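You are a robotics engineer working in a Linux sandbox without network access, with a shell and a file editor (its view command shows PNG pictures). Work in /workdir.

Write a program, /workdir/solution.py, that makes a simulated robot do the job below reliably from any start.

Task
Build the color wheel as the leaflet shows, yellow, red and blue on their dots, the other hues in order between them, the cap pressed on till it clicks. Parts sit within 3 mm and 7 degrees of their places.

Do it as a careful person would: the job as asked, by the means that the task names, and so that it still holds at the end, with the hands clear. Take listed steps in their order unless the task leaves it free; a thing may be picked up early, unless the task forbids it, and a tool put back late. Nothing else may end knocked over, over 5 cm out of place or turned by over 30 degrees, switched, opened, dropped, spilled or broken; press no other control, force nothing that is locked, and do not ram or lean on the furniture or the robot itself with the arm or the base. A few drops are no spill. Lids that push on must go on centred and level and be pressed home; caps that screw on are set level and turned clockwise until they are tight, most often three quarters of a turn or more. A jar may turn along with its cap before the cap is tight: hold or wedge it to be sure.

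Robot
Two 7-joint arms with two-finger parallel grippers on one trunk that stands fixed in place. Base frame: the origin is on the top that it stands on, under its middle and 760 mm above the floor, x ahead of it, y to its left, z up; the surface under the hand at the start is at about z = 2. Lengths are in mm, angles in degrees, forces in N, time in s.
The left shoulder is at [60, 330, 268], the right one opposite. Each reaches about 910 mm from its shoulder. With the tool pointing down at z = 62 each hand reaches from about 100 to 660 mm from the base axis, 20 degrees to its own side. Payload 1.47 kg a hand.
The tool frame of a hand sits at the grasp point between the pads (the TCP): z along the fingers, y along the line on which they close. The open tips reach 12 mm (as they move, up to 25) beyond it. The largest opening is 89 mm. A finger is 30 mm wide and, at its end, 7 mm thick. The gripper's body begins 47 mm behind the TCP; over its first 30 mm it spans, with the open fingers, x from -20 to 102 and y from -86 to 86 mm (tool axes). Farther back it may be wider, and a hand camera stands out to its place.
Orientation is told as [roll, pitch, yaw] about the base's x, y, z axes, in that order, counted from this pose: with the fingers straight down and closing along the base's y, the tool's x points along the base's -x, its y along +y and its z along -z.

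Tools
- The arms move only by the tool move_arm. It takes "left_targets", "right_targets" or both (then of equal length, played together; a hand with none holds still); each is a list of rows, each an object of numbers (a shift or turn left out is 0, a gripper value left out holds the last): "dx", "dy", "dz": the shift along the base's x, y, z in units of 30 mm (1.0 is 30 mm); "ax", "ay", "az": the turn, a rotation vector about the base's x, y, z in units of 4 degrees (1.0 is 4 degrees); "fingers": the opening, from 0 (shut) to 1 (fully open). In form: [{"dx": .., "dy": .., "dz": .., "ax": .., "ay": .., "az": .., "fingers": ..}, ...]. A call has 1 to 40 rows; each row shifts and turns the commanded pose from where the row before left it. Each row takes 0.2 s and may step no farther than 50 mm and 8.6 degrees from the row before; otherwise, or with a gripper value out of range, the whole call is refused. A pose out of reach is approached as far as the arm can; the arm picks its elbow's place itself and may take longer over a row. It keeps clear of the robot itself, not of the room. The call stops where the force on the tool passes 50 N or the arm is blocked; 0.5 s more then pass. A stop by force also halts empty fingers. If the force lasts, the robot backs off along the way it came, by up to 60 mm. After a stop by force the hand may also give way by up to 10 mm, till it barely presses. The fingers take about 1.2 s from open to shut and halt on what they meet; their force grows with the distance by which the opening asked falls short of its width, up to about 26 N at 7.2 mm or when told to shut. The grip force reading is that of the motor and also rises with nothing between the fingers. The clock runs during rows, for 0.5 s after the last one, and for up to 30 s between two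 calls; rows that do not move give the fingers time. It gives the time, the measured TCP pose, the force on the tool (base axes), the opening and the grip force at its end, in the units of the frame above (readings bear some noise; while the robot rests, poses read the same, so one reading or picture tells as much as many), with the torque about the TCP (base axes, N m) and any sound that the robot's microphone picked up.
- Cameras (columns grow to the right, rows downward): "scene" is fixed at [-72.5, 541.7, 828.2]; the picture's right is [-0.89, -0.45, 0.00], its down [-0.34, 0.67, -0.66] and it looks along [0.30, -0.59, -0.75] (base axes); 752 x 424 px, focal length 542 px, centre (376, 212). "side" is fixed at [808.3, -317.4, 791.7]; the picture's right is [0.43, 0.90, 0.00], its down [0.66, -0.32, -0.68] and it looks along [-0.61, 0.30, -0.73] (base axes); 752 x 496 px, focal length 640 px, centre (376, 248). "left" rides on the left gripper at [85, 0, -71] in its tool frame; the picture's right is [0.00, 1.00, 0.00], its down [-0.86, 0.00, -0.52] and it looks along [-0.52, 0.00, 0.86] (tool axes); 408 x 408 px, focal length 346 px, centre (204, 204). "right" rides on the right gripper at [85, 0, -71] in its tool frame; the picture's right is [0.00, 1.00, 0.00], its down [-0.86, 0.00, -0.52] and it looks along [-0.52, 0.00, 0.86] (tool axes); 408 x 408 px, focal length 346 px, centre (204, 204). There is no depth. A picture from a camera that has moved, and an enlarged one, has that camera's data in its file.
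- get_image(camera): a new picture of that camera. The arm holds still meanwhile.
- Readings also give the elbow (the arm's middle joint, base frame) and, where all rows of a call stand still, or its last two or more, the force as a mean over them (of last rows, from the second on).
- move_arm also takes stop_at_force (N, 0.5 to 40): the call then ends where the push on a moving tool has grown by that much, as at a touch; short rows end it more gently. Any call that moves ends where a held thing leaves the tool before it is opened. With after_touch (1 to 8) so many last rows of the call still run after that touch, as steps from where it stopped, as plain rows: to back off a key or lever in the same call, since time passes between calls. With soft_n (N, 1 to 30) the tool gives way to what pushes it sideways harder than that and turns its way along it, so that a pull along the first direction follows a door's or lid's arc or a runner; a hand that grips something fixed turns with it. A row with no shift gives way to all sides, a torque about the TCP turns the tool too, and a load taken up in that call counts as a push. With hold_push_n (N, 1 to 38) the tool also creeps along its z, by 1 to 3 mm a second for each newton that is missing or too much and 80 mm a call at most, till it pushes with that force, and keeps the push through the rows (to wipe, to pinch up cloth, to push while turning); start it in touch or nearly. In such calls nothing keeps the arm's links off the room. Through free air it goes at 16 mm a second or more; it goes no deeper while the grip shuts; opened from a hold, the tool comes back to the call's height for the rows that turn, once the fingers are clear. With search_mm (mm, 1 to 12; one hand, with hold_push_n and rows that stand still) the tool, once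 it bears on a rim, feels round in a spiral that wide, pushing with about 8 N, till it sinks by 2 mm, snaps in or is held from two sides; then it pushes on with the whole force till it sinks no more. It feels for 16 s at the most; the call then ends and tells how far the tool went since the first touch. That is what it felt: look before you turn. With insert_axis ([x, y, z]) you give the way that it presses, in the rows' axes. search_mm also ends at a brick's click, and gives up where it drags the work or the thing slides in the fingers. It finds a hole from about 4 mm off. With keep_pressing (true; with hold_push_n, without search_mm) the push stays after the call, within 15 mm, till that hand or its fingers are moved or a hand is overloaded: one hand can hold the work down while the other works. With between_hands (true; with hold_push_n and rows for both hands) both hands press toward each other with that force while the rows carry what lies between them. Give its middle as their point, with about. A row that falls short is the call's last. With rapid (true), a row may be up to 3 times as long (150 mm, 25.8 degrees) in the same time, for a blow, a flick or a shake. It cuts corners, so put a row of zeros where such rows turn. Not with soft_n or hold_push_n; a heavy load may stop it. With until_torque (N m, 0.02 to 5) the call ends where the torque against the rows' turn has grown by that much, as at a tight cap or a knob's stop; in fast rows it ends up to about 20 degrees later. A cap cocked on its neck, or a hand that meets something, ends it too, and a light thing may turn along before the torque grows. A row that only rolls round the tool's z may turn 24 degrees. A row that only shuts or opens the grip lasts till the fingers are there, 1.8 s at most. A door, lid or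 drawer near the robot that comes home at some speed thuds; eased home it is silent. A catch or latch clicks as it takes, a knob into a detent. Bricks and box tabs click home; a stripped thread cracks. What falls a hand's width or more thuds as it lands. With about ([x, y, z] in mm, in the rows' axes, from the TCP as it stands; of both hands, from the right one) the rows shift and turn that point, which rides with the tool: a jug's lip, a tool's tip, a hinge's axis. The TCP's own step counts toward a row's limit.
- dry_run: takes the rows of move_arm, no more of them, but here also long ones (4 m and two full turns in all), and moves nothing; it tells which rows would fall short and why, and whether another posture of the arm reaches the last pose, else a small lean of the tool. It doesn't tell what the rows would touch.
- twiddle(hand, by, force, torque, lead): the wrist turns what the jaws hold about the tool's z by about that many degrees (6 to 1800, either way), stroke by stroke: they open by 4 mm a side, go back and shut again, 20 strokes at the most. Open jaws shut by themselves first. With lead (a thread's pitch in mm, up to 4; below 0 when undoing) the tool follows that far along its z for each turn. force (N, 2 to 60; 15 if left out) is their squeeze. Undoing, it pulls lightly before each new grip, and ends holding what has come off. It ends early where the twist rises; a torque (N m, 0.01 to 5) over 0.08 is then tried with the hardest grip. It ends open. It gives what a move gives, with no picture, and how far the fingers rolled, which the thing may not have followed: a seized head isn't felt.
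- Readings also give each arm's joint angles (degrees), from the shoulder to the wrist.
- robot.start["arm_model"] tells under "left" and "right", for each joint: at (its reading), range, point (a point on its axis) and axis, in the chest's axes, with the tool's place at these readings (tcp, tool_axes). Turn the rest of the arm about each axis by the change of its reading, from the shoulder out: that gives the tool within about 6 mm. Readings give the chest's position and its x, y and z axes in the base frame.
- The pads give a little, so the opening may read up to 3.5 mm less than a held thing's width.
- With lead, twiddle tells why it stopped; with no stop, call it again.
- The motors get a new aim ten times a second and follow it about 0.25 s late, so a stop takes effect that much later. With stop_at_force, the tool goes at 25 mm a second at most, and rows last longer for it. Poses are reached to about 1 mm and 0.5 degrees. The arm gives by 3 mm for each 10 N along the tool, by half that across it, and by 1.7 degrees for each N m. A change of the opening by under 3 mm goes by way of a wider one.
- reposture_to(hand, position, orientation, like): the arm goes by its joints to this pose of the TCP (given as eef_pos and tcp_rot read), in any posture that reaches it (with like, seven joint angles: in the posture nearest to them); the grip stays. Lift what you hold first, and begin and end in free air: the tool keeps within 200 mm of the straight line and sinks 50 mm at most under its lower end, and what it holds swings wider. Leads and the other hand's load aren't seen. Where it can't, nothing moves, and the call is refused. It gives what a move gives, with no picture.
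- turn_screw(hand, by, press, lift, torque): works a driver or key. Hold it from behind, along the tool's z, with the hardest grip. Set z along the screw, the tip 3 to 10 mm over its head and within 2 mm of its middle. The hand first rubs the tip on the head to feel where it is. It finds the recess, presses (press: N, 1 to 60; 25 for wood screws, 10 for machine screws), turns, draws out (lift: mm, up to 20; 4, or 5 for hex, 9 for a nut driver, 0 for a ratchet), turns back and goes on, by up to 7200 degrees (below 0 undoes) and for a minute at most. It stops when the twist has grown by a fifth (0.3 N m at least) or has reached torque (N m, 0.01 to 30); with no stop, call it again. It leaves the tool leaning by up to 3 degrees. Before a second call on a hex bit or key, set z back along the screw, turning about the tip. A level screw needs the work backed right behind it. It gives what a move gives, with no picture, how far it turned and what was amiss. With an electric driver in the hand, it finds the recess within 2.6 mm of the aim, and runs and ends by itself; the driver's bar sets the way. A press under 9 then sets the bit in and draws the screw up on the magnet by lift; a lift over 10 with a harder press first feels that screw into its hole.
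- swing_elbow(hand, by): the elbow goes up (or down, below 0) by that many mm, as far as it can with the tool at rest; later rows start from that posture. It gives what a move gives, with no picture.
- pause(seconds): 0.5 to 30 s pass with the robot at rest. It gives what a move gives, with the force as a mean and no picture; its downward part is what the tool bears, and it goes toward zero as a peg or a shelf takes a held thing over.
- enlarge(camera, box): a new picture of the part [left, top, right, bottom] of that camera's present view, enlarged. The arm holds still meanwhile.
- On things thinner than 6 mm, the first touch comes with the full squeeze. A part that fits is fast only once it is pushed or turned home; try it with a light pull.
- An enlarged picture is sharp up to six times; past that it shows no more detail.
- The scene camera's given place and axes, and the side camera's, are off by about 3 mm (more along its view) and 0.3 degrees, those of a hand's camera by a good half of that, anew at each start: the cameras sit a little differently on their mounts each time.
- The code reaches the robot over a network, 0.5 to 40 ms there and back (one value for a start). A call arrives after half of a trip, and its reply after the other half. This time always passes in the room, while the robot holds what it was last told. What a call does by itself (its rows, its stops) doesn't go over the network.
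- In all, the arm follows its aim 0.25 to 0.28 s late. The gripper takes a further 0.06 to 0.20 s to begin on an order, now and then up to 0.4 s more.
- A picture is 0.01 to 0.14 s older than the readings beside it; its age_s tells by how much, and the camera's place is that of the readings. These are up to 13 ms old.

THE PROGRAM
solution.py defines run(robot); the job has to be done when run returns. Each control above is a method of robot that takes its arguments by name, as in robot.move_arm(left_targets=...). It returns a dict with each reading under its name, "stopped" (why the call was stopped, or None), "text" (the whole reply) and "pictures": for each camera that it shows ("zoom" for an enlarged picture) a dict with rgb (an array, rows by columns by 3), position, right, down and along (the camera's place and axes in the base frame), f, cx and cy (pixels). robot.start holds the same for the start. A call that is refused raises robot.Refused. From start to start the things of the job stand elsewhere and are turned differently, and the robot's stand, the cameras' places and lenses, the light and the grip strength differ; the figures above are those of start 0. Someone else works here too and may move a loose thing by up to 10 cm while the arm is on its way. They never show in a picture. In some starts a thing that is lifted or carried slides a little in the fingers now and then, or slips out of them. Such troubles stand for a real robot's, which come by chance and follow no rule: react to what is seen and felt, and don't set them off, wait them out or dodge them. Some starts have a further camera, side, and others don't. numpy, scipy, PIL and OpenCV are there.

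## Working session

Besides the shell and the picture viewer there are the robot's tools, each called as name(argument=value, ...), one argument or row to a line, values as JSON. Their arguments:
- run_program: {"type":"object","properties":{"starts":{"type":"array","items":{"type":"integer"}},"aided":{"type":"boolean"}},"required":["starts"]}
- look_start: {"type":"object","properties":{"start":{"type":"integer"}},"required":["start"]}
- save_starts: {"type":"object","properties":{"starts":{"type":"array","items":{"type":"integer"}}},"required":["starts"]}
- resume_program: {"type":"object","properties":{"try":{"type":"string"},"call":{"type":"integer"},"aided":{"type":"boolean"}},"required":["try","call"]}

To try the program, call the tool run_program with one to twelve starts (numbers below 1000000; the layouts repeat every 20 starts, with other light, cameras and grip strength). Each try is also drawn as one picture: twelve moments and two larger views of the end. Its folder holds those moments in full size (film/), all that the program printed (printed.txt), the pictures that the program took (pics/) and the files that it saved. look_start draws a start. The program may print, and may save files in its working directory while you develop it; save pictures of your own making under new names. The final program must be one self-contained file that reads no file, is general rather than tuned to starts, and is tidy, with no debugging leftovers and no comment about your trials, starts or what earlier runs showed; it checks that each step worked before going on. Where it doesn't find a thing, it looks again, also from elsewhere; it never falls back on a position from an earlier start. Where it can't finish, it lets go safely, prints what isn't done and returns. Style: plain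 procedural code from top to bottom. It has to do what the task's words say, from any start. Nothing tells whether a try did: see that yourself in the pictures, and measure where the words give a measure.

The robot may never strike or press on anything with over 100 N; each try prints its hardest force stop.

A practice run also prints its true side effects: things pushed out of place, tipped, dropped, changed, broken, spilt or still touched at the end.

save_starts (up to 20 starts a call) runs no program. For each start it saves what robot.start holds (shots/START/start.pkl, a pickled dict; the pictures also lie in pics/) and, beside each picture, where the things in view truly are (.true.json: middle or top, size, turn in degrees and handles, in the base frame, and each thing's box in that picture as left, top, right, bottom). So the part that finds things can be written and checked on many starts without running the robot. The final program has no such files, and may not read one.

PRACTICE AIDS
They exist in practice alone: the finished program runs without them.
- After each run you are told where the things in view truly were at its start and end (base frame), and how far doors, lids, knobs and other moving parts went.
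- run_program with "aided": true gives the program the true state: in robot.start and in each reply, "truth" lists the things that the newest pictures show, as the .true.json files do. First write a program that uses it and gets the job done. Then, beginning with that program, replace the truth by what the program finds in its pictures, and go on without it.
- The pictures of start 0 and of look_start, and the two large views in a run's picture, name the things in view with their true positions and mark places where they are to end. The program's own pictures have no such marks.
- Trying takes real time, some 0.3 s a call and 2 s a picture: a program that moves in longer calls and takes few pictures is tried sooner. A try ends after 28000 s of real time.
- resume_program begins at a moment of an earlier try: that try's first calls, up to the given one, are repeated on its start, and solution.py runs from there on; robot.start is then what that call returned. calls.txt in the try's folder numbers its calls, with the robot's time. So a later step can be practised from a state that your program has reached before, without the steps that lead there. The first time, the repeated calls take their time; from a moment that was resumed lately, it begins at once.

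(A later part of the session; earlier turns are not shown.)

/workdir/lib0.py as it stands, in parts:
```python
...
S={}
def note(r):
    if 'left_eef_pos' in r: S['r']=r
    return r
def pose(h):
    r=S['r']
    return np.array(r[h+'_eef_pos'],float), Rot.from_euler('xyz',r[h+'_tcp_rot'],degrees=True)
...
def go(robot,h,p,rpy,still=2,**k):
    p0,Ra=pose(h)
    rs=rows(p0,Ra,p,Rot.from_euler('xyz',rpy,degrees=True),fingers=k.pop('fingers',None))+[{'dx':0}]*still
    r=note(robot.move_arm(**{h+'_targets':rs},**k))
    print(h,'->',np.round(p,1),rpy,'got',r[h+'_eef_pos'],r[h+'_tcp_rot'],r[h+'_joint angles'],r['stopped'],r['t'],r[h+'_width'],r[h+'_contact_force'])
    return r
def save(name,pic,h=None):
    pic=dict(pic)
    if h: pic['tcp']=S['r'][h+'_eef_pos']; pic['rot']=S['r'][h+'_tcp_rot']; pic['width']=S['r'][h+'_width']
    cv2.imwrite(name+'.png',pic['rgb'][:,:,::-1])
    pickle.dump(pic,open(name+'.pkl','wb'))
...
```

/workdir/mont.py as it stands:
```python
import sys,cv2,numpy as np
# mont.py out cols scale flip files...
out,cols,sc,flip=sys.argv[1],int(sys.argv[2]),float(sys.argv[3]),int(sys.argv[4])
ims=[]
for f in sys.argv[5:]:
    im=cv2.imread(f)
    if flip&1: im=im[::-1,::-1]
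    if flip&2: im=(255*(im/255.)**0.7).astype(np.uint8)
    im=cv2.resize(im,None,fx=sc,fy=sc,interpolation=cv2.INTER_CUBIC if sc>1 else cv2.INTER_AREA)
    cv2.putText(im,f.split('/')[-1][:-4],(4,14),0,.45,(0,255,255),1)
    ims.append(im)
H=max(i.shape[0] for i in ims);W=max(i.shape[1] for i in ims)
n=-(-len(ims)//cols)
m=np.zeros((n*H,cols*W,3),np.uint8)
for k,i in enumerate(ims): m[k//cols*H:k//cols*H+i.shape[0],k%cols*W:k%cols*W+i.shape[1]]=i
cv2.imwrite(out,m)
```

run_program(
  starts=[3],
)

```text
start 3: the program ran to its end; ended at 51 s after 72 calls; force stops 0; side effects: none; picture: runs/004_start3/film.png
truly, at the start (base frame, mm): color wheel base middle [267.0, 60.0, 35.0], turned -90.0 degrees; yellow tile middle [267.0, 315.0, 23.0], turned -90.0 degrees; amber tile middle [325.0, 260.0, 21.0], turned -98.0 degrees; orange tile middle [209.0, 370.0, 23.0], turned 90.0 degrees; vermilion tile middle [337.0, 445.0, 21.0], turned 172.0 degrees; red tile middle [163.0, 223.0, 17.0], turned -131.0 degrees; magenta tile middle [325.0, 370.0, 21.0], turned -105.0 degrees; violet tile middle [209.0, 425.0, 23.0], turned -90.0 degrees; indigo tile middle [267.0, 370.0, 21.0], turned -98.0 degrees; blue tile middle [325.0, 315.0, 23.0], turned 80.0 degrees; teal tile middle [202.0, 295.0, 21.0], turned 79.0 degrees; green tile middle [267.0, 260.0, 23.0], turned 90.0 degrees; lime tile middle [267.0, 456.0, 21.0], turned -138.0 degrees; yellow center piece middle [265.0, -163.0, 23.0], turned -90.0 degrees; red center piece middle [323.0, -163.0, 23.0], turned -90.0 degrees; blue center piece middle [207.0, -163.0, 23.0], turned -90.0 degrees
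truly, at the end (base frame, mm): color wheel base middle [267.0, 60.0, 35.0], turned -90.0 degrees; yellow tile middle [267.0, 315.0, 23.0], turned -90.0 degrees; amber tile middle [325.0, 260.0, 21.0], turned -98.0 degrees; orange tile middle [209.0, 370.0, 23.0], turned 90.0 degrees; vermilion tile middle [337.0, 445.0, 21.0], turned 172.0 degrees; red tile middle [163.0, 223.0, 17.0], turned -131.0 degrees; magenta tile middle [325.0, 370.0, 21.0], turned -105.0 degrees; violet tile middle [209.0, 425.0, 23.0], turned -90.0 degrees; indigo tile middle [267.0, 370.0, 21.0], turned -98.0 degrees; blue tile middle [325.0, 315.0, 23.0], turned 80.0 degrees; teal tile middle [202.0, 295.0, 21.0], turned 79.0 degrees; green tile middle [267.0, 260.0, 23.0], turned 90.0 degrees; lime tile middle [267.0, 456.0, 21.0], turned -138.0 degrees; yellow center piece middle [265.0, -163.0, 23.0], turned -90.0 degrees; red center piece middle [323.0, -163.0, 23.0], turned -90.0 degrees; blue center piece middle [207.0, -163.0, 23.0], turned -90.0 degrees
-> [223.1  60.   96.4] [0, -20, 0] got [222.7, 60.2, 96.6] [0.3, -20.1, 0.0] [71.6, 1.3, 2.1, 141.6, -34.3, 35.9, -78.6] None 20.3 88.9 [0.0, 0.2, -0.4]
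19.410635948181152
right -> [ 267 -100  150] [0, 0, 0] got [266.3, -99.5, 150.2] [-0.1, 0.1, 0.2] [68.3, -27.2, -20.1, 154.8, -11.5, 51.7, -122.7] None 22.6 88.9 [0.1, 0.2, 0.4]
right -> [ 300.7 -163.    90.4] [0, 31, 0] got [301.5, -164.0, 89.1] [-0.1, 31.1, -0.3] [69.1, 3.5, -44.1, 139.0, 16.1, 68.2, -165.2] None 24.3 88.9 [-0.6, 0.2, -0.8]
right -> [ 272.3 -163.    72.3] [0, 0, 0] got [271.6, -162.2, 73.0] [-0.1, -0.1, 0.3] [63.2, -24.7, -29.3, 167.4, -20.5, 36.2, -127.3] None 26.2 88.9 [0.3, -0.2, 1.2]
right -> [ 268.6 -169.3   72.3] [0, 0, -60] got [269.0, -170.5, 72.5] [-0.1, -0.1, -60.3] [51.2, -24.7, -16.7, 169.1, -12.1, 35.5, -73.9] None 28.9 88.9 [0.0, 1.4, 0.2]
right -> [ 265.  -128.8   81.2] [0, -25, -90] got [265.0, -128.1, 80.1] [-0.2, -24.7, -89.8] [50.9, -3.8, 3.4, 147.5, -16.4, 57.8, -24.5] None 31.0 88.9 [0.5, -0.1, -0.2]
right -> [ 300.7 -260.    90.4] [0, 31, 0] got [300.0, -260.4, 90.8] [0.2, 30.7, 0.0] [52.2, -4.5, -41.1, 145.4, 3.6, 68.1, -170.2] None 34.6 88.9 [0.3, -0.4, 1.0]
right -> [ 271.9 -262.5   72.3] [0, 0, -20] got [271.6, -262.4, 72.3] [0.0, 0.2, -20.1] [34.5, -37.6, -23.6, 176.1, -21.5, 41.4, -127.9] None 36.6 88.9 [-0.2, 0.3, 0.3]
right -> [ 266.3 -267.2   72.3] [0, 0, -80] got [266.6, -267.1, 72.5] [0.0, 0.0, -80.0] [24.1, -38.8, -10.5, 178.0, -10.0, 40.8, -76.5] None 39.2 88.9 [1.1, 0.8, -0.1]
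right -> [ 265.  -225.8   81.2] [0, -25, -90] got [265.0, -225.8, 81.5] [0.2, -25.0, -89.9] [26.0, -19.4, 17.4, 162.6, -16.0, 53.9, -37.1] None 41.0 88.9 [-0.4, -0.1, 0.3]
right -> [ 300 -300  200] [0, 0, 0] got [299.8, -300.1, 200.3] [-0.2, 0.2, 0.1] [39.8, -53.4, -27.8, 158.5, -23.2, 73.2, -150.5] None 44.4 88.9 [-0.7, 0.1, 0.2]
left -> [302.7 345.   90.4] [0, 31, 0] got [302.4, 344.2, 89.8] [-0.1, 31.1, 0.0] [-47.3, -5.2, 44.9, 145.9, 2.1, 68.8, 175.2] None 47.0 88.7 [1.0, -0.6, 0.5]
left -> [273.9 347.5  72.3] [0, 0, 20] got [275.9, 348.7, 73.8] [0.4, 1.8, 18.7] [-35.6, -43.0, 41.0, 174.4, 36.5, 49.0, 168.7] None 49.1 88.7 [-0.6, -0.1, -0.1]
left -> [267.  352.3  72.3] [0, 0, 90] got [275.7, 348.5, 73.6] [0.3, 1.8, 25.2] [-35.4, -42.9, 40.5, 174.5, 36.3, 48.9, 175.1] None 50.2 88.7 [0.3, -0.7, 0.3]
left -> [267.  310.8  81.2] [0, -25, 90] got [275.7, 348.5, 73.7] [0.3, 1.8, 25.1] [-35.4, -42.9, 40.5, 174.5, 36.3, 48.9, 175.1] None 51.1 88.7 [0.2, 0.2, -0.2]
46.85416340827942
```

```bash
cd /workdir; cat runs/004*/printed.txt
```

```text
{'stopped': None, 'text': "right hand would fall short: row 5 (row 5: the arm would meet the robot's body; short by 78.0 mm and 0.0 degrees; no clear posture reaches the last pose from here)", 'right hand would fall short': "row 5 (row 5: the arm would meet the robot's body; short by 78.0 mm and 0.0 degrees; no clear posture reaches the last pose from here)", 'pictures': {}} 0.7064392566680908
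right -> [267  60 200] [0, 0, 0] got [266.8, 59.5, 199.7] [0.0, -0.1, -0.1] [51.8, -3.7, 10.1, 125.9, 0.7, 57.7, -118.4] None 1.7 88.9 [-0.8, -0.1, -0.6]
[267.1, 59.3, 199.7] [0.0, 0.0, 0.0] 2.5
[267.1, 59.4, 199.7] [0.0, 0.0, 0.0] 3.2
[267.1, 59.3, 199.7] [0.0, 0.0, 0.0] 3.9
2.7184977531433105
right -> [302.6  60.  120.4] [0, 31, 0] got [303.0, 60.4, 119.8] [0.0, 31.1, 0.0] [42.1, 21.5, 5.9, 108.3, 21.3, 73.3, -142.4] None 5.7 88.9 [0.0, -0.3, -0.1]
right -> [253.6  60.  106.5] [0, 0, 0] got [252.9, 60.2, 107.4] [-0.1, 0.0, 0.2] [54.7, 4.0, 9.0, 134.0, -0.9, 42.1, -115.8] None 7.7 88.9 [-0.6, 0.4, 0.4]
right -> [257.5  69.5 106.5] [0, 0, -45] got [257.5, 69.6, 107.0] [0.1, 0.0, -45.2] [55.9, 5.7, 7.8, 131.9, -1.2, 42.3, -70.2] None 10.1 88.9 [-0.4, -0.2, -0.4]
right -> [267.   73.4 106.5] [0, 0, -90] got [267.2, 73.1, 106.5] [0.0, 0.0, -90.0] [57.2, 7.1, 5.7, 130.2, -1.1, 42.7, -26.3] None 12.3 88.9 [-0.4, 0.3, -0.4]
right -> [267.   24.4 120.4] [0, 31, -90] got [267.1, 24.4, 120.4] [0.1, 30.8, -90.1] [66.8, -10.4, -6.9, 155.2, 60.5, 15.7, -86.4] None 14.1 88.9 [0.4, -0.3, 0.3]
right -> [255.4  53.3 106.5] [0, 0, 30] got [256.5, 53.2, 105.7] [-0.3, 0.1, 30.1] [65.6, 3.5, -2.6, 134.8, -0.1, 42.0, -147.1] None 18.3 88.9 [0.4, 0.1, 0.0]
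right -> [223.1  60.   96.4] [0, -20, 0] got [222.7, 60.2, 96.6] [0.3, -20.1, 0.0] [71.6, 1.3, 2.1, 141.6, -34.3, 35.9, -78.6] None 20.3 88.9 [0.0, 0.2, -0.4]
19.410635948181152
right -> [ 267 -100  150] [0, 0, 0] got [266.3, -99.5, 150.2] [-0.1, 0.1, 0.2] [68.3, -27.2, -20.1, 154.8, -11.5, 51.7, -122.7] None 22.6 88.9 [0.1, 0.2, 0.4]
right -> [ 300.7 -163.    90.4] [0, 31, 0] got [301.5, -164.0, 89.1] [-0.1, 31.1, -0.3] [69.1, 3.5, -44.1, 139.0, 16.1, 68.2, -165.2] None 24.3 88.9 [-0.6, 0.2, -0.8]
right -> [ 272.3 -163.    72.3] [0, 0, 0] got [271.6, -162.2, 73.0] [-0.1, -0.1, 0.3] [63.2, -24.7, -29.3, 167.4, -20.5, 36.2, -127.3] None 26.2 88.9 [0.3, -0.2, 1.2]
right -> [ 268.6 -169.3   72.3] [0, 0, -60] got [269.0, -170.5, 72.5] [-0.1, -0.1, -60.3] [51.2, -24.7, -16.7, 169.1, -12.1, 35.5, -73.9] None 28.9 88.9 [0.0, 1.4, 0.2]
right -> [ 265.  -128.8   81.2] [0, -25, -90] got [265.0, -128.1, 80.1] [-0.2, -24.7, -89.8] [50.9, -3.8, 3.4, 147.5, -16.4, 57.8, -24.5] None 31.0 88.9 [0.5, -0.1, -0.2]
right -> [ 300.7 -260.    90.4] [0, 31, 0] got [300.0, -260.4, 90.8] [0.2, 30.7, 0.0] [52.2, -4.5, -41.1, 145.4, 3.6, 68.1, -170.2] None 34.6 88.9 [0.3, -0.4, 1.0]
right -> [ 271.9 -262.5   72.3] [0, 0, -20] got [271.6, -262.4, 72.3] [0.0, 0.2, -20.1] [34.5, -37.6, -23.6, 176.1, -21.5, 41.4, -127.9] None 36.6 88.9 [-0.2, 0.3, 0.3]
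right -> [ 266.3 -267.2   72.3] [0, 0, -80] got [266.6, -267.1, 72.5] [0.0, 0.0, -80.0] [24.1, -38.8, -10.5, 178.0, -10.0, 40.8, -76.5] None 39.2 88.9 [1.1, 0.8, -0.1]
right -> [ 265.  -225.8   81.2] [0, -25, -90] got [265.0, -225.8, 81.5] [0.2, -25.0, -89.9] [26.0, -19.4, 17.4, 162.6, -16.0, 53.9, -37.1] None 41.0 88.9 [-0.4, -0.1, 0.3]
right -> [ 300 -300  200] [0, 0, 0] got [299.8, -300.1, 200.3] [-0.2, 0.2, 0.1] [39.8, -53.4, -27.8, 158.5, -23.2, 73.2, -150.5] None 44.4 88.9 [-0.7, 0.1, 0.2]
left -> [302.7 345.   90.4] [0, 31, 0] got [302.4, 344.2, 89.8] [-0.1, 31.1, 0.0] [-47.3, -5.2, 44.9, 145.9, 2.1, 68.8, 175.2] None 47.0 88.7 [1.0, -0.6, 0.5]
left -> [273.9 347.5  72.3] [0, 0, 20] got [275.9, 348.7, 73.8] [0.4, 1.8, 18.7] [-35.6, -43.0, 41.0, 174.4, 36.5, 49.0, 168.7] None 49.1 88.7 [-0.6, -0.1, -0.1]
left -> [267.  352.3  72.3] [0, 0, 90] got [275.7, 348.5, 73.6] [0.3, 1.8, 25.2] [-35.4, -42.9, 40.5, 174.5, 36.3, 48.9, 175.1] None 50.2 88.7 [0.3, -0.7, 0.3]
left -> [267.  310.8  81.2] [0, -25, 90] got [275.7, 348.5, 73.7] [0.3, 1.8, 25.1] [-35.4, -42.9, 40.5, 174.5, 36.3, 48.9, 175.1] None 51.1 88.7 [0.2, 0.2, -0.2]
46.85416340827942
```

```bash
cd /workdir; d=runs/004_start3; python3 mont.py v/a.png 4 1 3 $d/{pin0,hub0,near0,far0,pin1,hub1,near1,lft1,pin6,hub6,near6,far6}.png; python3 mont.py v/b.png 4 1 3 $d/{cenz0,cenz1,cenz2,cenz3,sm0,sm1,sm2,sm3,tilY0,tilI0,tilY1,tilI1}.png; python3 - <<E
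import pickle
for s in range(20):
    d=pickle.load(open(f'shots/{s}/start.pkl','rb')); print(s,d['left_joint angles'],d['left_tcp_rot'],d['right_joint angles'],d['right_tcp_rot'])
E
```

```text
0 [69.3, -43.1, -40.9, 130.2, -26.7, 85.5, -140.8] [0.0, 0.0, 0.0] [49.2, -16.8, -11.4, 120.1, -3.4, 76.5, -140.9] [0.0, 0.0, 0.0]
1 [-58.5, -31.0, 31.6, 122.3, 15.7, 85.0, 147.9] [0.0, 0.0, 0.0] [44.9, 5.0, 4.7, 100.5, -0.4, 74.6, -130.2] [0.0, 0.0, 0.0]
2 [-60.6, -29.1, 35.6, 119.1, 16.5, 85.5, 150.1] [0.0, 0.0, 0.0] [16.9, 19.0, 22.7, 80.4, -7.3, 82.0, -140.6] [0.0, 0.0, 0.0]
3 [-54.9, -23.8, 20.3, 123.3, 8.2, 79.2, 142.3] [0.0, 0.0, 0.0] [46.5, 5.0, 3.2, 96.9, -0.3, 78.1, -130.3] [0.0, 0.0, 0.0]
4 [80.1, -54.9, -40.7, 123.7, -33.0, 101.3, -133.5] [0.0, 0.0, 0.0] [36.7, -8.0, 4.2, 108.5, 0.6, 79.6, -139.3] [0.0, 0.0, 0.0]
5 [-74.6, -22.9, 46.3, 128.5, 17.5, 68.7, 142.7] [0.0, 0.0, 0.0] [33.0, 12.1, 9.7, 81.7, -2.0, 86.3, -137.4] [0.0, 0.0, 0.0]
6 [-33.8, -21.7, 9.9, 123.4, 3.7, 78.0, 154.7] [0.0, 0.0, 0.0] [44.8, 4.7, 4.7, 100.7, -0.4, 74.7, -130.4] [0.0, 0.0, 0.0]
7 [-50.0, -16.2, 24.9, 126.8, 7.3, 68.1, 151.3] [0.0, 0.0, 0.0] [36.4, 12.4, 6.5, 86.7, -1.4, 80.9, -137.0] [0.0, 0.0, 0.0]
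8 [-25.7, -15.0, 9.9, 118.2, 2.6, 76.6, 163.2] [0.0, 0.0, 0.0] [36.2, 12.3, 6.5, 83.1, -1.5, 84.5, -137.2] [0.0, -0.1, -0.1]
9 [82.4, -49.3, -43.2, 121.6, -31.7, 97.3, -133.6] [0.0, -0.1, 0.0] [42.4, -12.8, -3.7, 119.5, -1.0, 73.3, -141.0] [-0.1, 0.0, 0.1]
10 [70.1, -39.9, -41.8, 129.8, -25.5, 82.9, -141.0] [0.0, 0.0, 0.0] [48.9, -17.1, -11.3, 121.2, -3.4, 75.5, -141.1] [0.0, 0.0, 0.0]
11 [-48.3, -28.7, 34.6, 131.3, 16.5, 73.6, 158.1] [0.0, 0.0, 0.0] [27.4, -0.3, 5.5, 112.7, 0.0, 67.6, -147.1] [0.0, 0.0, 0.0]
12 [-44.2, -20.0, 14.5, 120.3, 5.0, 79.1, 148.5] [0.0, 0.0, 0.0] [42.8, 2.2, 4.9, 97.5, -0.2, 80.3, -132.2] [0.0, 0.0, 0.0]
13 [-44.9, -20.1, 15.3, 126.5, 5.4, 73.0, 147.9] [0.0, 0.0, 0.0] [30.7, 10.6, 11.1, 95.6, -2.1, 73.9, -137.7] [0.0, 0.0, 0.0]
14 [37.1, -24.7, -17.1, 130.0, -7.4, 73.9, -156.5] [0.0, 0.0, 0.0] [48.5, -18.1, -11.2, 117.8, -3.5, 80.1, -141.5] [0.0, 0.0, 0.0]
15 [-54.7, -18.8, 18.0, 130.1, 6.2, 68.0, 140.0] [0.0, 0.0, 0.0] [42.7, 19.3, 4.5, 86.5, -1.6, 74.2, -132.5] [0.0, 0.0, 0.0]
16 [-65.9, -19.2, 39.6, 111.8, 12.2, 83.4, 150.6] [0.0, 0.0, 0.0] [39.9, 16.0, 4.8, 93.5, -1.4, 70.6, -135.0] [0.0, 0.0, 0.0]
17 [35.5, -10.5, 3.8, 116.0, 0.8, 74.4, -141.0] [-0.1, -0.1, -0.1] [71.3, -30.6, -60.5, 121.4, -27.1, 76.5, -158.6] [0.0, 0.0, 0.0]
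18 [-84.7, -15.3, 12.6, 111.6, 3.3, 83.4, 107.0] [0.0, 0.0, 0.0] [29.4, 8.5, 10.8, 98.8, -1.7, 72.9, -139.5] [0.0, 0.0, 0.0]
19 [35.9, -26.6, -16.3, 125.7, -7.3, 80.1, -157.5] [0.0, 0.0, 0.0] [62.6, -26.7, -24.9, 126.1, -11.1, 78.7, -137.7] [0.0, 0.0, 0.0]
```

View /workdir/v/a.png

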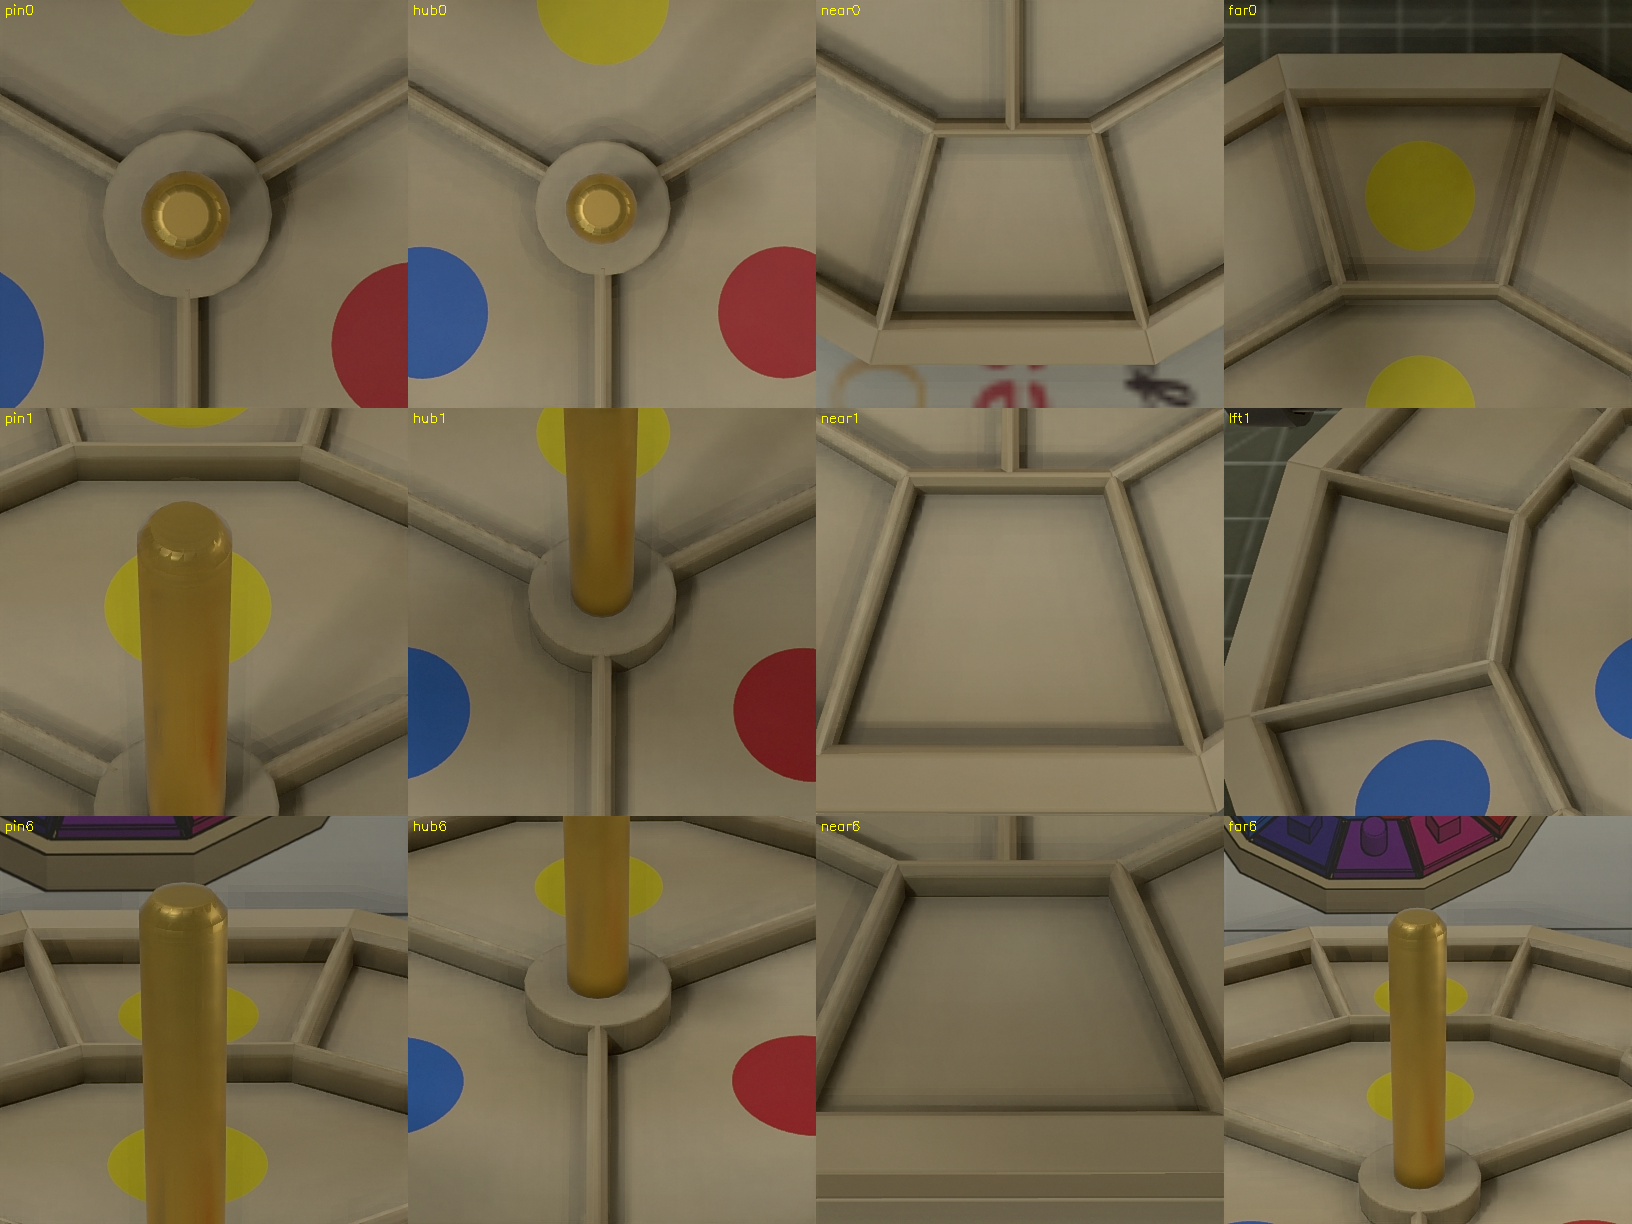

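View /workdir/v/b.png

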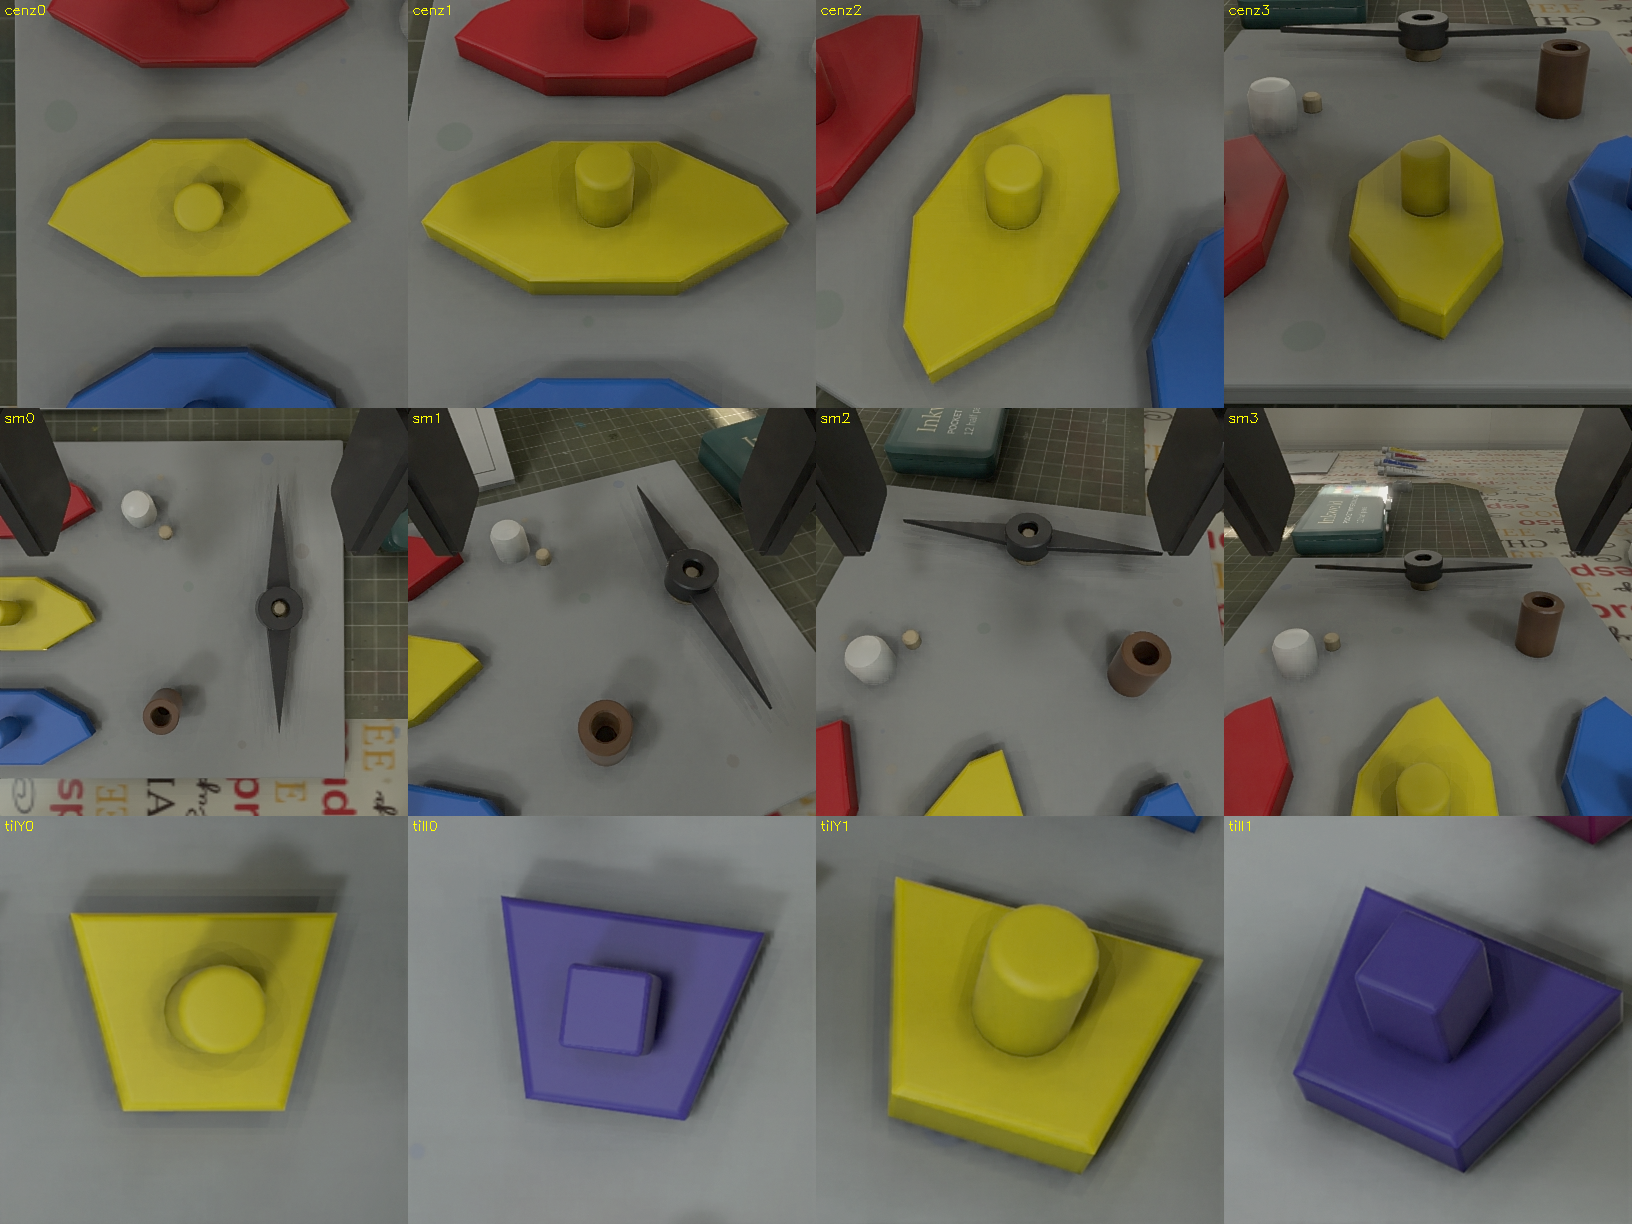

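```bash
cd /workdir; cat > geo.py <<'E'
import numpy as np, cv2, pickle
from scipy.spatial.transform import Rotation as Rot
from scipy.optimize import least_squares
def load(f): return pickle.load(open(f+'.pkl','rb'))
def cam(p,cal=np.zeros(6)):
    R=np.array([p['right'],p['down'],p['along']]).T
    u,_,v=np.linalg.svd(R); R=u@v
    return R@Rot.from_rotvec(cal[3:6],degrees=True).as_matrix(), p['position']+R@cal[:3]
def proj(p,X,cal=np.zeros(6)):
    R,c=cam(p,cal); q=(np.atleast_2d(X)-c)@R
    return np.c_[p['f']*q[:,0]/q[:,2]+p['cx']-.5,p['f']*q[:,1]/q[:,2]+p['cy']-.5]
def back(p,uv,z,cal=np.zeros(6)):
    R,c=cam(p,cal); uv=np.atleast_2d(uv)
    d=np.c_[(uv[:,0]+.5-p['cx'])/p['f'],(uv[:,1]+.5-p['cy'])/p['f'],np.ones(len(uv))]@R.T
    return c+d*((z-c[2])/d[:,2])[:,None]
def ortho(p,ctr,z,half,res,cal=np.zeros(6)):
    g=np.arange(-half,half+1e-6,res); X,Y=np.meshgrid(-g,-g,indexing='ij')
    uv=proj(p,np.c_[ctr[0]+X.ravel(),ctr[1]+Y.ravel(),np.full(X.size,z)],cal).astype(np.float32).reshape(X.shape+(2,))
    return cv2.remap(p['rgb'],uv[...,0],uv[...,1],cv2.INTER_CUBIC)
E
cat > t1.py <<'E'
from geo import *
d='runs/004_start3/'
P=[load(d+'base%d'%i) for i in range(7)]
dots=[]
for a in (0,-120,120):
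    for r in (29,67): dots.append([267+r*np.cos(np.radians(a)),60+r*np.sin(np.radians(a)),15])
dots=np.array(dots)
obs=[]
for i,p in enumerate(P):
    hsv=cv2.cvtColor(p['rgb'],cv2.COLOR_RGB2HSV); m=(hsv[...,1]>140).astype(np.uint8)
    n,l,st,ce=cv2.connectedComponentsWithStats(m)
    uv=proj(p,dots)
    for k in range(6):
        j=l[int(uv[k,1]),int(uv[k,0])] if 0<uv[k,0]<407 and 0<uv[k,1]<407 else 0
        if j==0: continue
        mm=(l==j).astype(np.uint8); c=max(cv2.findContours(mm,cv2.RETR_EXTERNAL,cv2.CHAIN_APPROX_NONE)[0],key=len)
        e=cv2.fitEllipse(c); 
        if abs(np.pi*(e[1][0]+.9)*(e[1][1]+.9)/4/mm.sum()-1)>.03: continue
        ys,xs=np.nonzero(mm); X=back(p,np.c_[xs,ys],14); w=np.linalg.norm(X-p['position'],axis=1)**0*((X-p['position'])@p['along'])**3
        ctr=(X*w[:,None]).sum(0)/w.sum(); obs.append((i,k,proj(p,ctr)[0]))
def res(x):
    return np.concatenate([proj(P[i],x[6:].reshape(6,3)[k],x[:6])[0]-uv for i,k,uv in obs])
s=least_squares(res,np.r_[np.zeros(6),dots.ravel()])
print(len(obs),s.x[:6].round(2),'rms',s.fun.std()); D=s.x[6:].reshape(6,3); print(D.round(2),D.mean(0),np.linalg.norm(D-D.mean(0),axis=1))
for (i,k,_),r in zip(obs,s.fun.reshape(-1,2)): print(i,k,r.round(2),end='; ')
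print(); print('sd',np.sqrt(np.diag(np.linalg.inv(s.jac.T@s.jac)))[:9]*s.fun.std())
np.save('v/cal3r.npy',s.x[:6])
for p in P:
    R=Rot.from_euler('xyz',p['rot'],degrees=True).as_matrix()@np.diag([-1,1,-1.]); Rc,c=cam(p)
    print(((c-p['tcp'])@R).round(2),(R.T@Rc)[:,2].round(4))
E
python3 t1.py
```

```text
39 [-0.77  1.   -0.59  0.04 -0.02  0.08] rms 0.10934562013319661
[[297.3   60.5   20.55]
 [334.68  60.42  20.41]
 [251.53  34.18  20.49]
 [232.78   1.71  20.49]
 [251.55  86.83  20.4 ]
 [232.8  119.33  20.34]] [266.7736959   60.49299263  20.4482821 ] [30.52644486 67.90597791 30.40768426 67.90817029 30.42045221 67.93694218]
0 0 [-0.06  0.11]; 0 1 [-0.3  -0.17]; 0 2 [0.02 0.08]; 0 3 [-0.03 -0.03]; 0 4 [0.06 0.06]; 0 5 [0.14 0.06]; 1 1 [0.14 0.12]; 1 2 [0.07 0.27]; 1 3 [0.07 0.2 ]; 1 4 [0.11 0.17]; 1 5 [0.07 0.22]; 2 0 [-0.05 -0.09]; 2 1 [0.07 0.08]; 2 2 [-0.01 -0.09]; 2 3 [ 0.02 -0.19]; 2 4 [-0.05 -0.06]; 2 5 [-0.08 -0.01]; 3 0 [0.07 0.09]; 3 1 [ 0.12 -0.12]; 3 2 [0.01 0.12]; 3 3 [0.15 0.17]; 3 4 [0.04 0.17]; 3 5 [0.11 0.18]; 4 0 [-0.1  -0.12]; 4 1 [-0.11 -0.06]; 4 2 [-0.15 -0.11]; 4 3 [-0.11  0.02]; 4 4 [-0.07 -0.07]; 4 5 [-0.09 -0.1 ]; 5 0 [0. 0.]; 5 1 [-0.03 -0.05]; 5 2 [-0.06 -0.08]; 5 3 [-0.02 -0.14]; 5 4 [-0.09 -0.06]; 5 5 [-0.   -0.07]; 6 2 [-0.04 -0.13]; 6 3 [ 0.06 -0.02]; 6 4 [ 0.03 -0.14]; 6 5 [ 0.04 -0.21]; 
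sd [0.14813589 0.18537758 0.85965508 0.05002289 0.04320808 0.11362017
 0.13414559 0.07014151 0.09164895]
[ 85.56   0.4  -70.78] [-0.5173 -0.001   0.8558]
[ 85.3    0.47 -70.9 ] [-5.167e-01 -2.000e-04  8.562e-01]
[ 85.77   0.18 -71.2 ] [-5.177e-01 -2.000e-04  8.556e-01]
[ 85.8  -0.4 -70.8] [-5.185e-01 -1.000e-04  8.551e-01]
[ 85.74  -0.34 -70.78] [-5.182e-01 -1.000e-04  8.553e-01]
[ 84.92   0.7  -71.06] [-0.5166 -0.0014  0.8562]
[ 85.32   0.47 -70.94] [-5.180e-01  2.000e-04  8.554e-01]
```

```bash
cd /workdir; cat > kin.py <<'E'
import numpy as np, pickle
from scipy.spatial.transform import Rotation as Rot
R0=np.diag([-1.,1.,-1.])
def axrot(a,t):
    K=np.array([[0,-a[2],a[1]],[a[2],0,-a[0]],[-a[1],a[0],0]]); return np.eye(3)+np.sin(t)*K+(1-np.cos(t))*K@K
def fk(m,q):
    R=np.eye(3);t=np.zeros(3);P=[];A=[]
    for p,a,d in zip(np.array(m['point']),np.array(m['axis']),np.radians(np.array(q)-m['at'])):
        a=a/np.linalg.norm(a)
        P.append(R@p+t);A.append(R@a)
        Q=axrot(a,d); t=t+R@(p-Q@p); R=R@Q
    o=np.array([0,0,268.])
    return R@m['tcp']+t+o,R@np.array(m['tool_axes']).T,np.array(P)+o,np.array(A)
def ik(m,q,p,R,n=60):
    q=np.array(q,float);lo,hi=np.array(m['range']).T
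    for i in range(n):
        t,T,P,A=fk(m,q); e=np.r_[p-t,200*Rot.from_matrix(R@T.T).as_rotvec()]
        if np.linalg.norm(e)<.2: break
        J=np.r_[np.cross(A,t-P).T,200*A.T]
        e*=min(1,60/np.linalg.norm(e))
        free=np.ones(7,bool)
        for k in range(3):
            Jf=J*free; dq=np.degrees(Jf.T@np.linalg.solve(Jf@Jf.T+25*np.eye(6),e))
            bad=((q+dq<lo)|(q+dq>hi))&free
            if not bad.any(): break
            free&=~bad
        q=np.clip(q+dq,lo,hi)
    return q,np.linalg.norm(e)
if __name__=='__main__':
    m=pickle.load(open('shots/0/start.pkl','rb'))['arm_model']['left']
    for q4 in (0,10,30,90,150,170,181):
        t,T,P,A=fk(m,[0,0,0,q4,0,0,0]); print(q4,t.round(),T[:,2].round(2),P[3].round(),P[4].round(),np.linalg.norm(P[4]-P[1]).round())
    print(P.round(),A.round(2),T.round(2))
    rng=np.random.default_rng(0)
    for r in (200,150,118):
        sols=[]
        for k in range(150):
            q0=rng.uniform(*np.array(m['range']).T)
            q,e=ik(m,q0,np.array([60+r,330,50.]),Rot.from_euler('z',180,degrees=True).as_matrix()@R0)
            if e<.5 and abs(q[0])<130 and abs(q[2])<130: sols.append(np.r_[q,fk(m,q)[2][3],fk(m,q)[2][4]])
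        sols=np.array(sols); np.set_printoptions(linewidth=200,suppress=True); print(r); print(sols[np.argsort(-sols[:,9])].round()[:14])
E
python3 kin.py
```

```text
0 [ -41.  330. 1150.] [ 0. -0.  1.] [113. 330. 561.] [ 35. 330. 904.] 636.0
10 [  64.  330. 1168.] [ 0.17 -0.    0.98] [113. 330. 561.] [ 96. 330. 912.] 645.0
30 [ 274.  330. 1148.] [ 0.5  -0.    0.87] [113. 330. 561.] [217. 330. 896.] 648.0
90 [702. 330. 715.] [ 1. -0. -0.] [113. 330. 561.] [455. 330. 639.] 542.0
150 [540. 330. 127.] [ 0.5  -0.   -0.87] [113. 330. 561.] [351. 330. 303.] 293.0
170 [366. 330.   7.] [ 0.17  0.   -0.98] [113. 330. 561.] [248. 330. 237.] 191.0
181 [256. 330. -31.] [-0.02  0.   -1.  ] [113. 330. 561.] [184. 330. 217.] 134.0
[[ 60. 330. 268.]
 [ 60. 330. 268.]
 [ 60. 330. 561.]
 [113. 330. 561.]
 [184. 330. 217.]
 [184. 330. 217.]
 [258. 330. 119.]] [[ 0.    0.   -1.  ]
 [ 0.    1.    0.  ]
 [-0.   -0.   -1.  ]
 [ 0.    1.    0.  ]
 [ 0.02 -0.    1.  ]
 [ 0.    1.    0.  ]
 [ 0.02 -0.    1.  ]] [[ 1.   -0.   -0.02]
 [-0.   -1.    0.  ]
 [-0.02 -0.   -1.  ]]
200
[[  62.   -3.  -60.  153.  175.  -28. -173.  106.  341.  562.  335.  321.  297.]
 [ 116.    3. -118.  153. -174.  -28.  173.  106.  318.  562.  335.  339.  297.]
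 [ -66.   -3.   63.  153. -174.  -28.  172.  106.  317.  562.  335.  340.  297.]
 [ -73.   -4.   70.  153. -171.  -28.  169.  106.  312.  562.  335.  344.  297.]
 [ -75.   -5.   71.  153. -171.  -28.  168.  106.  310.  561.  334.  346.  297.]
 [ -76.   -5.   72.  153. -170.  -29.  167.  106.  309.  561.  334.  346.  297.]
 [  76.   -5.  -72.  153.  170.  -29. -167.  106.  352.  561.  334.  313.  297.]
 [ -78.   -6.   74.  154. -168.  -29.  165.  106.  305.  561.  333.  350.  297.]
 [ -79.   -6.   74.  154. -167.  -29.  164.  106.  303.  561.  333.  351.  297.]
 [  85.  -10.  -77.  154.  160.  -30. -154.  107.  375.  559.  328.  297.  297.]
 [  86.  -12.  -77.  155.  157.  -30. -150.  108.  381.  557.  326.  292.  297.]
 [ -87.  -13.   77.  155. -155.  -31.  148.  108.  273.  556.  324.  371.  297.]
 [  90.   19. -103.  156. -145.  -33.  136.  111.  248.  550.  315.  383.  297.]
 [ -94.  -30.   77.  159. -131.  -40.  119.  121.  199.  529.  297.  397.  297.]]
150
[[ -16.  -11.   14.  163. -175.  -27.  172.   60.  317.  565.  285.  340.  297.]
 [ -22.  -11.   18.  163. -173.  -27.  169.   60.  312.  565.  285.  344.  297.]
 [ -24.  -11.   20.  163. -172.  -28.  169.   60.  311.  565.  284.  345.  297.]
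 [  30.  -12.  -25.  163.  169.  -28. -165.   61.  355.  565.  283.  310.  297.]
 [  40.  -13.  -33.  164.  165.  -28. -159.   61.  366.  564.  281.  303.  297.]
 [  41.  -13.  -34.  164.  165.  -28. -158.   61.  368.  563.  280.  302.  297.]
 [ -43.  -13.   35.  164. -164.  -28.  157.   62.  291.  563.  280.  360.  297.]
 [ -52.  -15.   41.  164. -159.  -29.  150.   63.  278.  561.  276.  368.  297.]
 [ 109.   24. -126.  167. -143.  -33.  129.   71.  230.  548.  257.  389.  297.]
 [ -72.  -25.   55.  167. -142.  -34.  127.   72.  226.  547.  256.  391.  297.]
 [ -74.  -26.   56.  167. -141.  -35.  125.   73.  221.  545.  254.  392.  297.]
 [  95.   38. -117.  170. -127.  -44.  108.   92.  164.  513.  233.  402.  297.]
 [ -86.  -40.   63.  171. -125.  -45.  106.   96.  157.  507.  231.  403.  297.]
 [  88.  -43.  -64.  171.  123.  -47. -103.  100.  514.  498.  227.  256.  297.]]
118
[[  11.  -17.   -8.  169.  175.  -28. -172.   26.  344.  563.  253.  320.  297.]
 [ -16.  -17.   11.  169. -173.  -28.  169.   26.  310.  563.  253.  345.  297.]
 [  15.  -17.  -11.  169.  173.  -28. -169.   26.  350.  563.  253.  315.  297.]
 [ -34.  -20.   24.  170. -163.  -29.  154.   29.  282.  560.  246.  363.  297.]
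 [ -37.  -20.   26.  170. -162.  -29.  152.   29.  278.  560.  245.  366.  297.]
 [  42.  -21.  -29.  170.  159.  -30. -148.   30.  391.  558.  242.  289.  297.]
 [ -50.  -24.   35.  171. -154.  -31.  140.   34.  252.  554.  236.  379.  297.]
 [  51.  -24.  -35.  171.  154.  -31. -139.   34.  410.  554.  235.  280.  297.]
 [ -58.  -27.   40.  172. -148.  -33.  131.   38.  232.  548.  228.  387.  297.]
 [  64.  -30.  -43.  173.  144.  -35. -124.   43.  446.  542.  221.  267.  297.]
 [  67.  -32.  -45.  174.  141.  -36. -120.   47.  458.  537.  216.  264.  297.]
 [  76.  -38.  -50.  175.  134.  -41. -110.   61.  490.  519.  204.  259.  297.]
 [ -76.  -38.   51.  175. -133.  -41.  109.   62.  169.  518.  203.  402.  297.]
 [ -76.  -38.   51.  175. -133.  -41.  109.   62.  169.  518.  203.  402.  297.]]
```

```bash
cd /workdir; cat lib0.py > solution.py; cat >> solution.py <<'E'
def D(robot,h,pts):
    p,R=pose(h); rs=[]; yaw=S['r'][h+'_tcp_rot'][2]
    for q in pts:
        d=(np.array(q[:3])-p)/30; rs.append(dict(dx=d[0],dy=d[1],dz=d[2],az=(q[3]-yaw)/4)); p=np.array(q[:3],float); yaw=q[3]
    t=time.time(); r=robot.dry_run(**{h+'_targets':rs}); print(pts,r['text'],round(time.time()-t,2))
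def run(robot):
    note(robot.start)
    go(robot,'right',[300,-330,250],[0,0,-30],fingers=.3)
    go(robot,'left',[330,300,150],[0,0,60],fingers=.3)
    for x,y in ((209,320),(209,265),(209,375),(164,385),(165,330)):
        for yaw in (30,90,180,270,330):
            D(robot,'left',[[330,300,150,yaw],[x,y,120,yaw],[x,y,48,yaw]])
    go(robot,'left',[330,300,150],[0,0,180])
    for x in (280,250,230,209,190,170):
        r=go(robot,'left',[x,320,90],[0,0,180]); print(r['left_elbow'])
    r=robot.get_image(camera='side')
    go(robot,'left',[330,300,150],[0,0,180])
    go(robot,'left',[230,0,150],[0,0,90])
    print(S['r']['text'])
E

```

```text
(no output)
```

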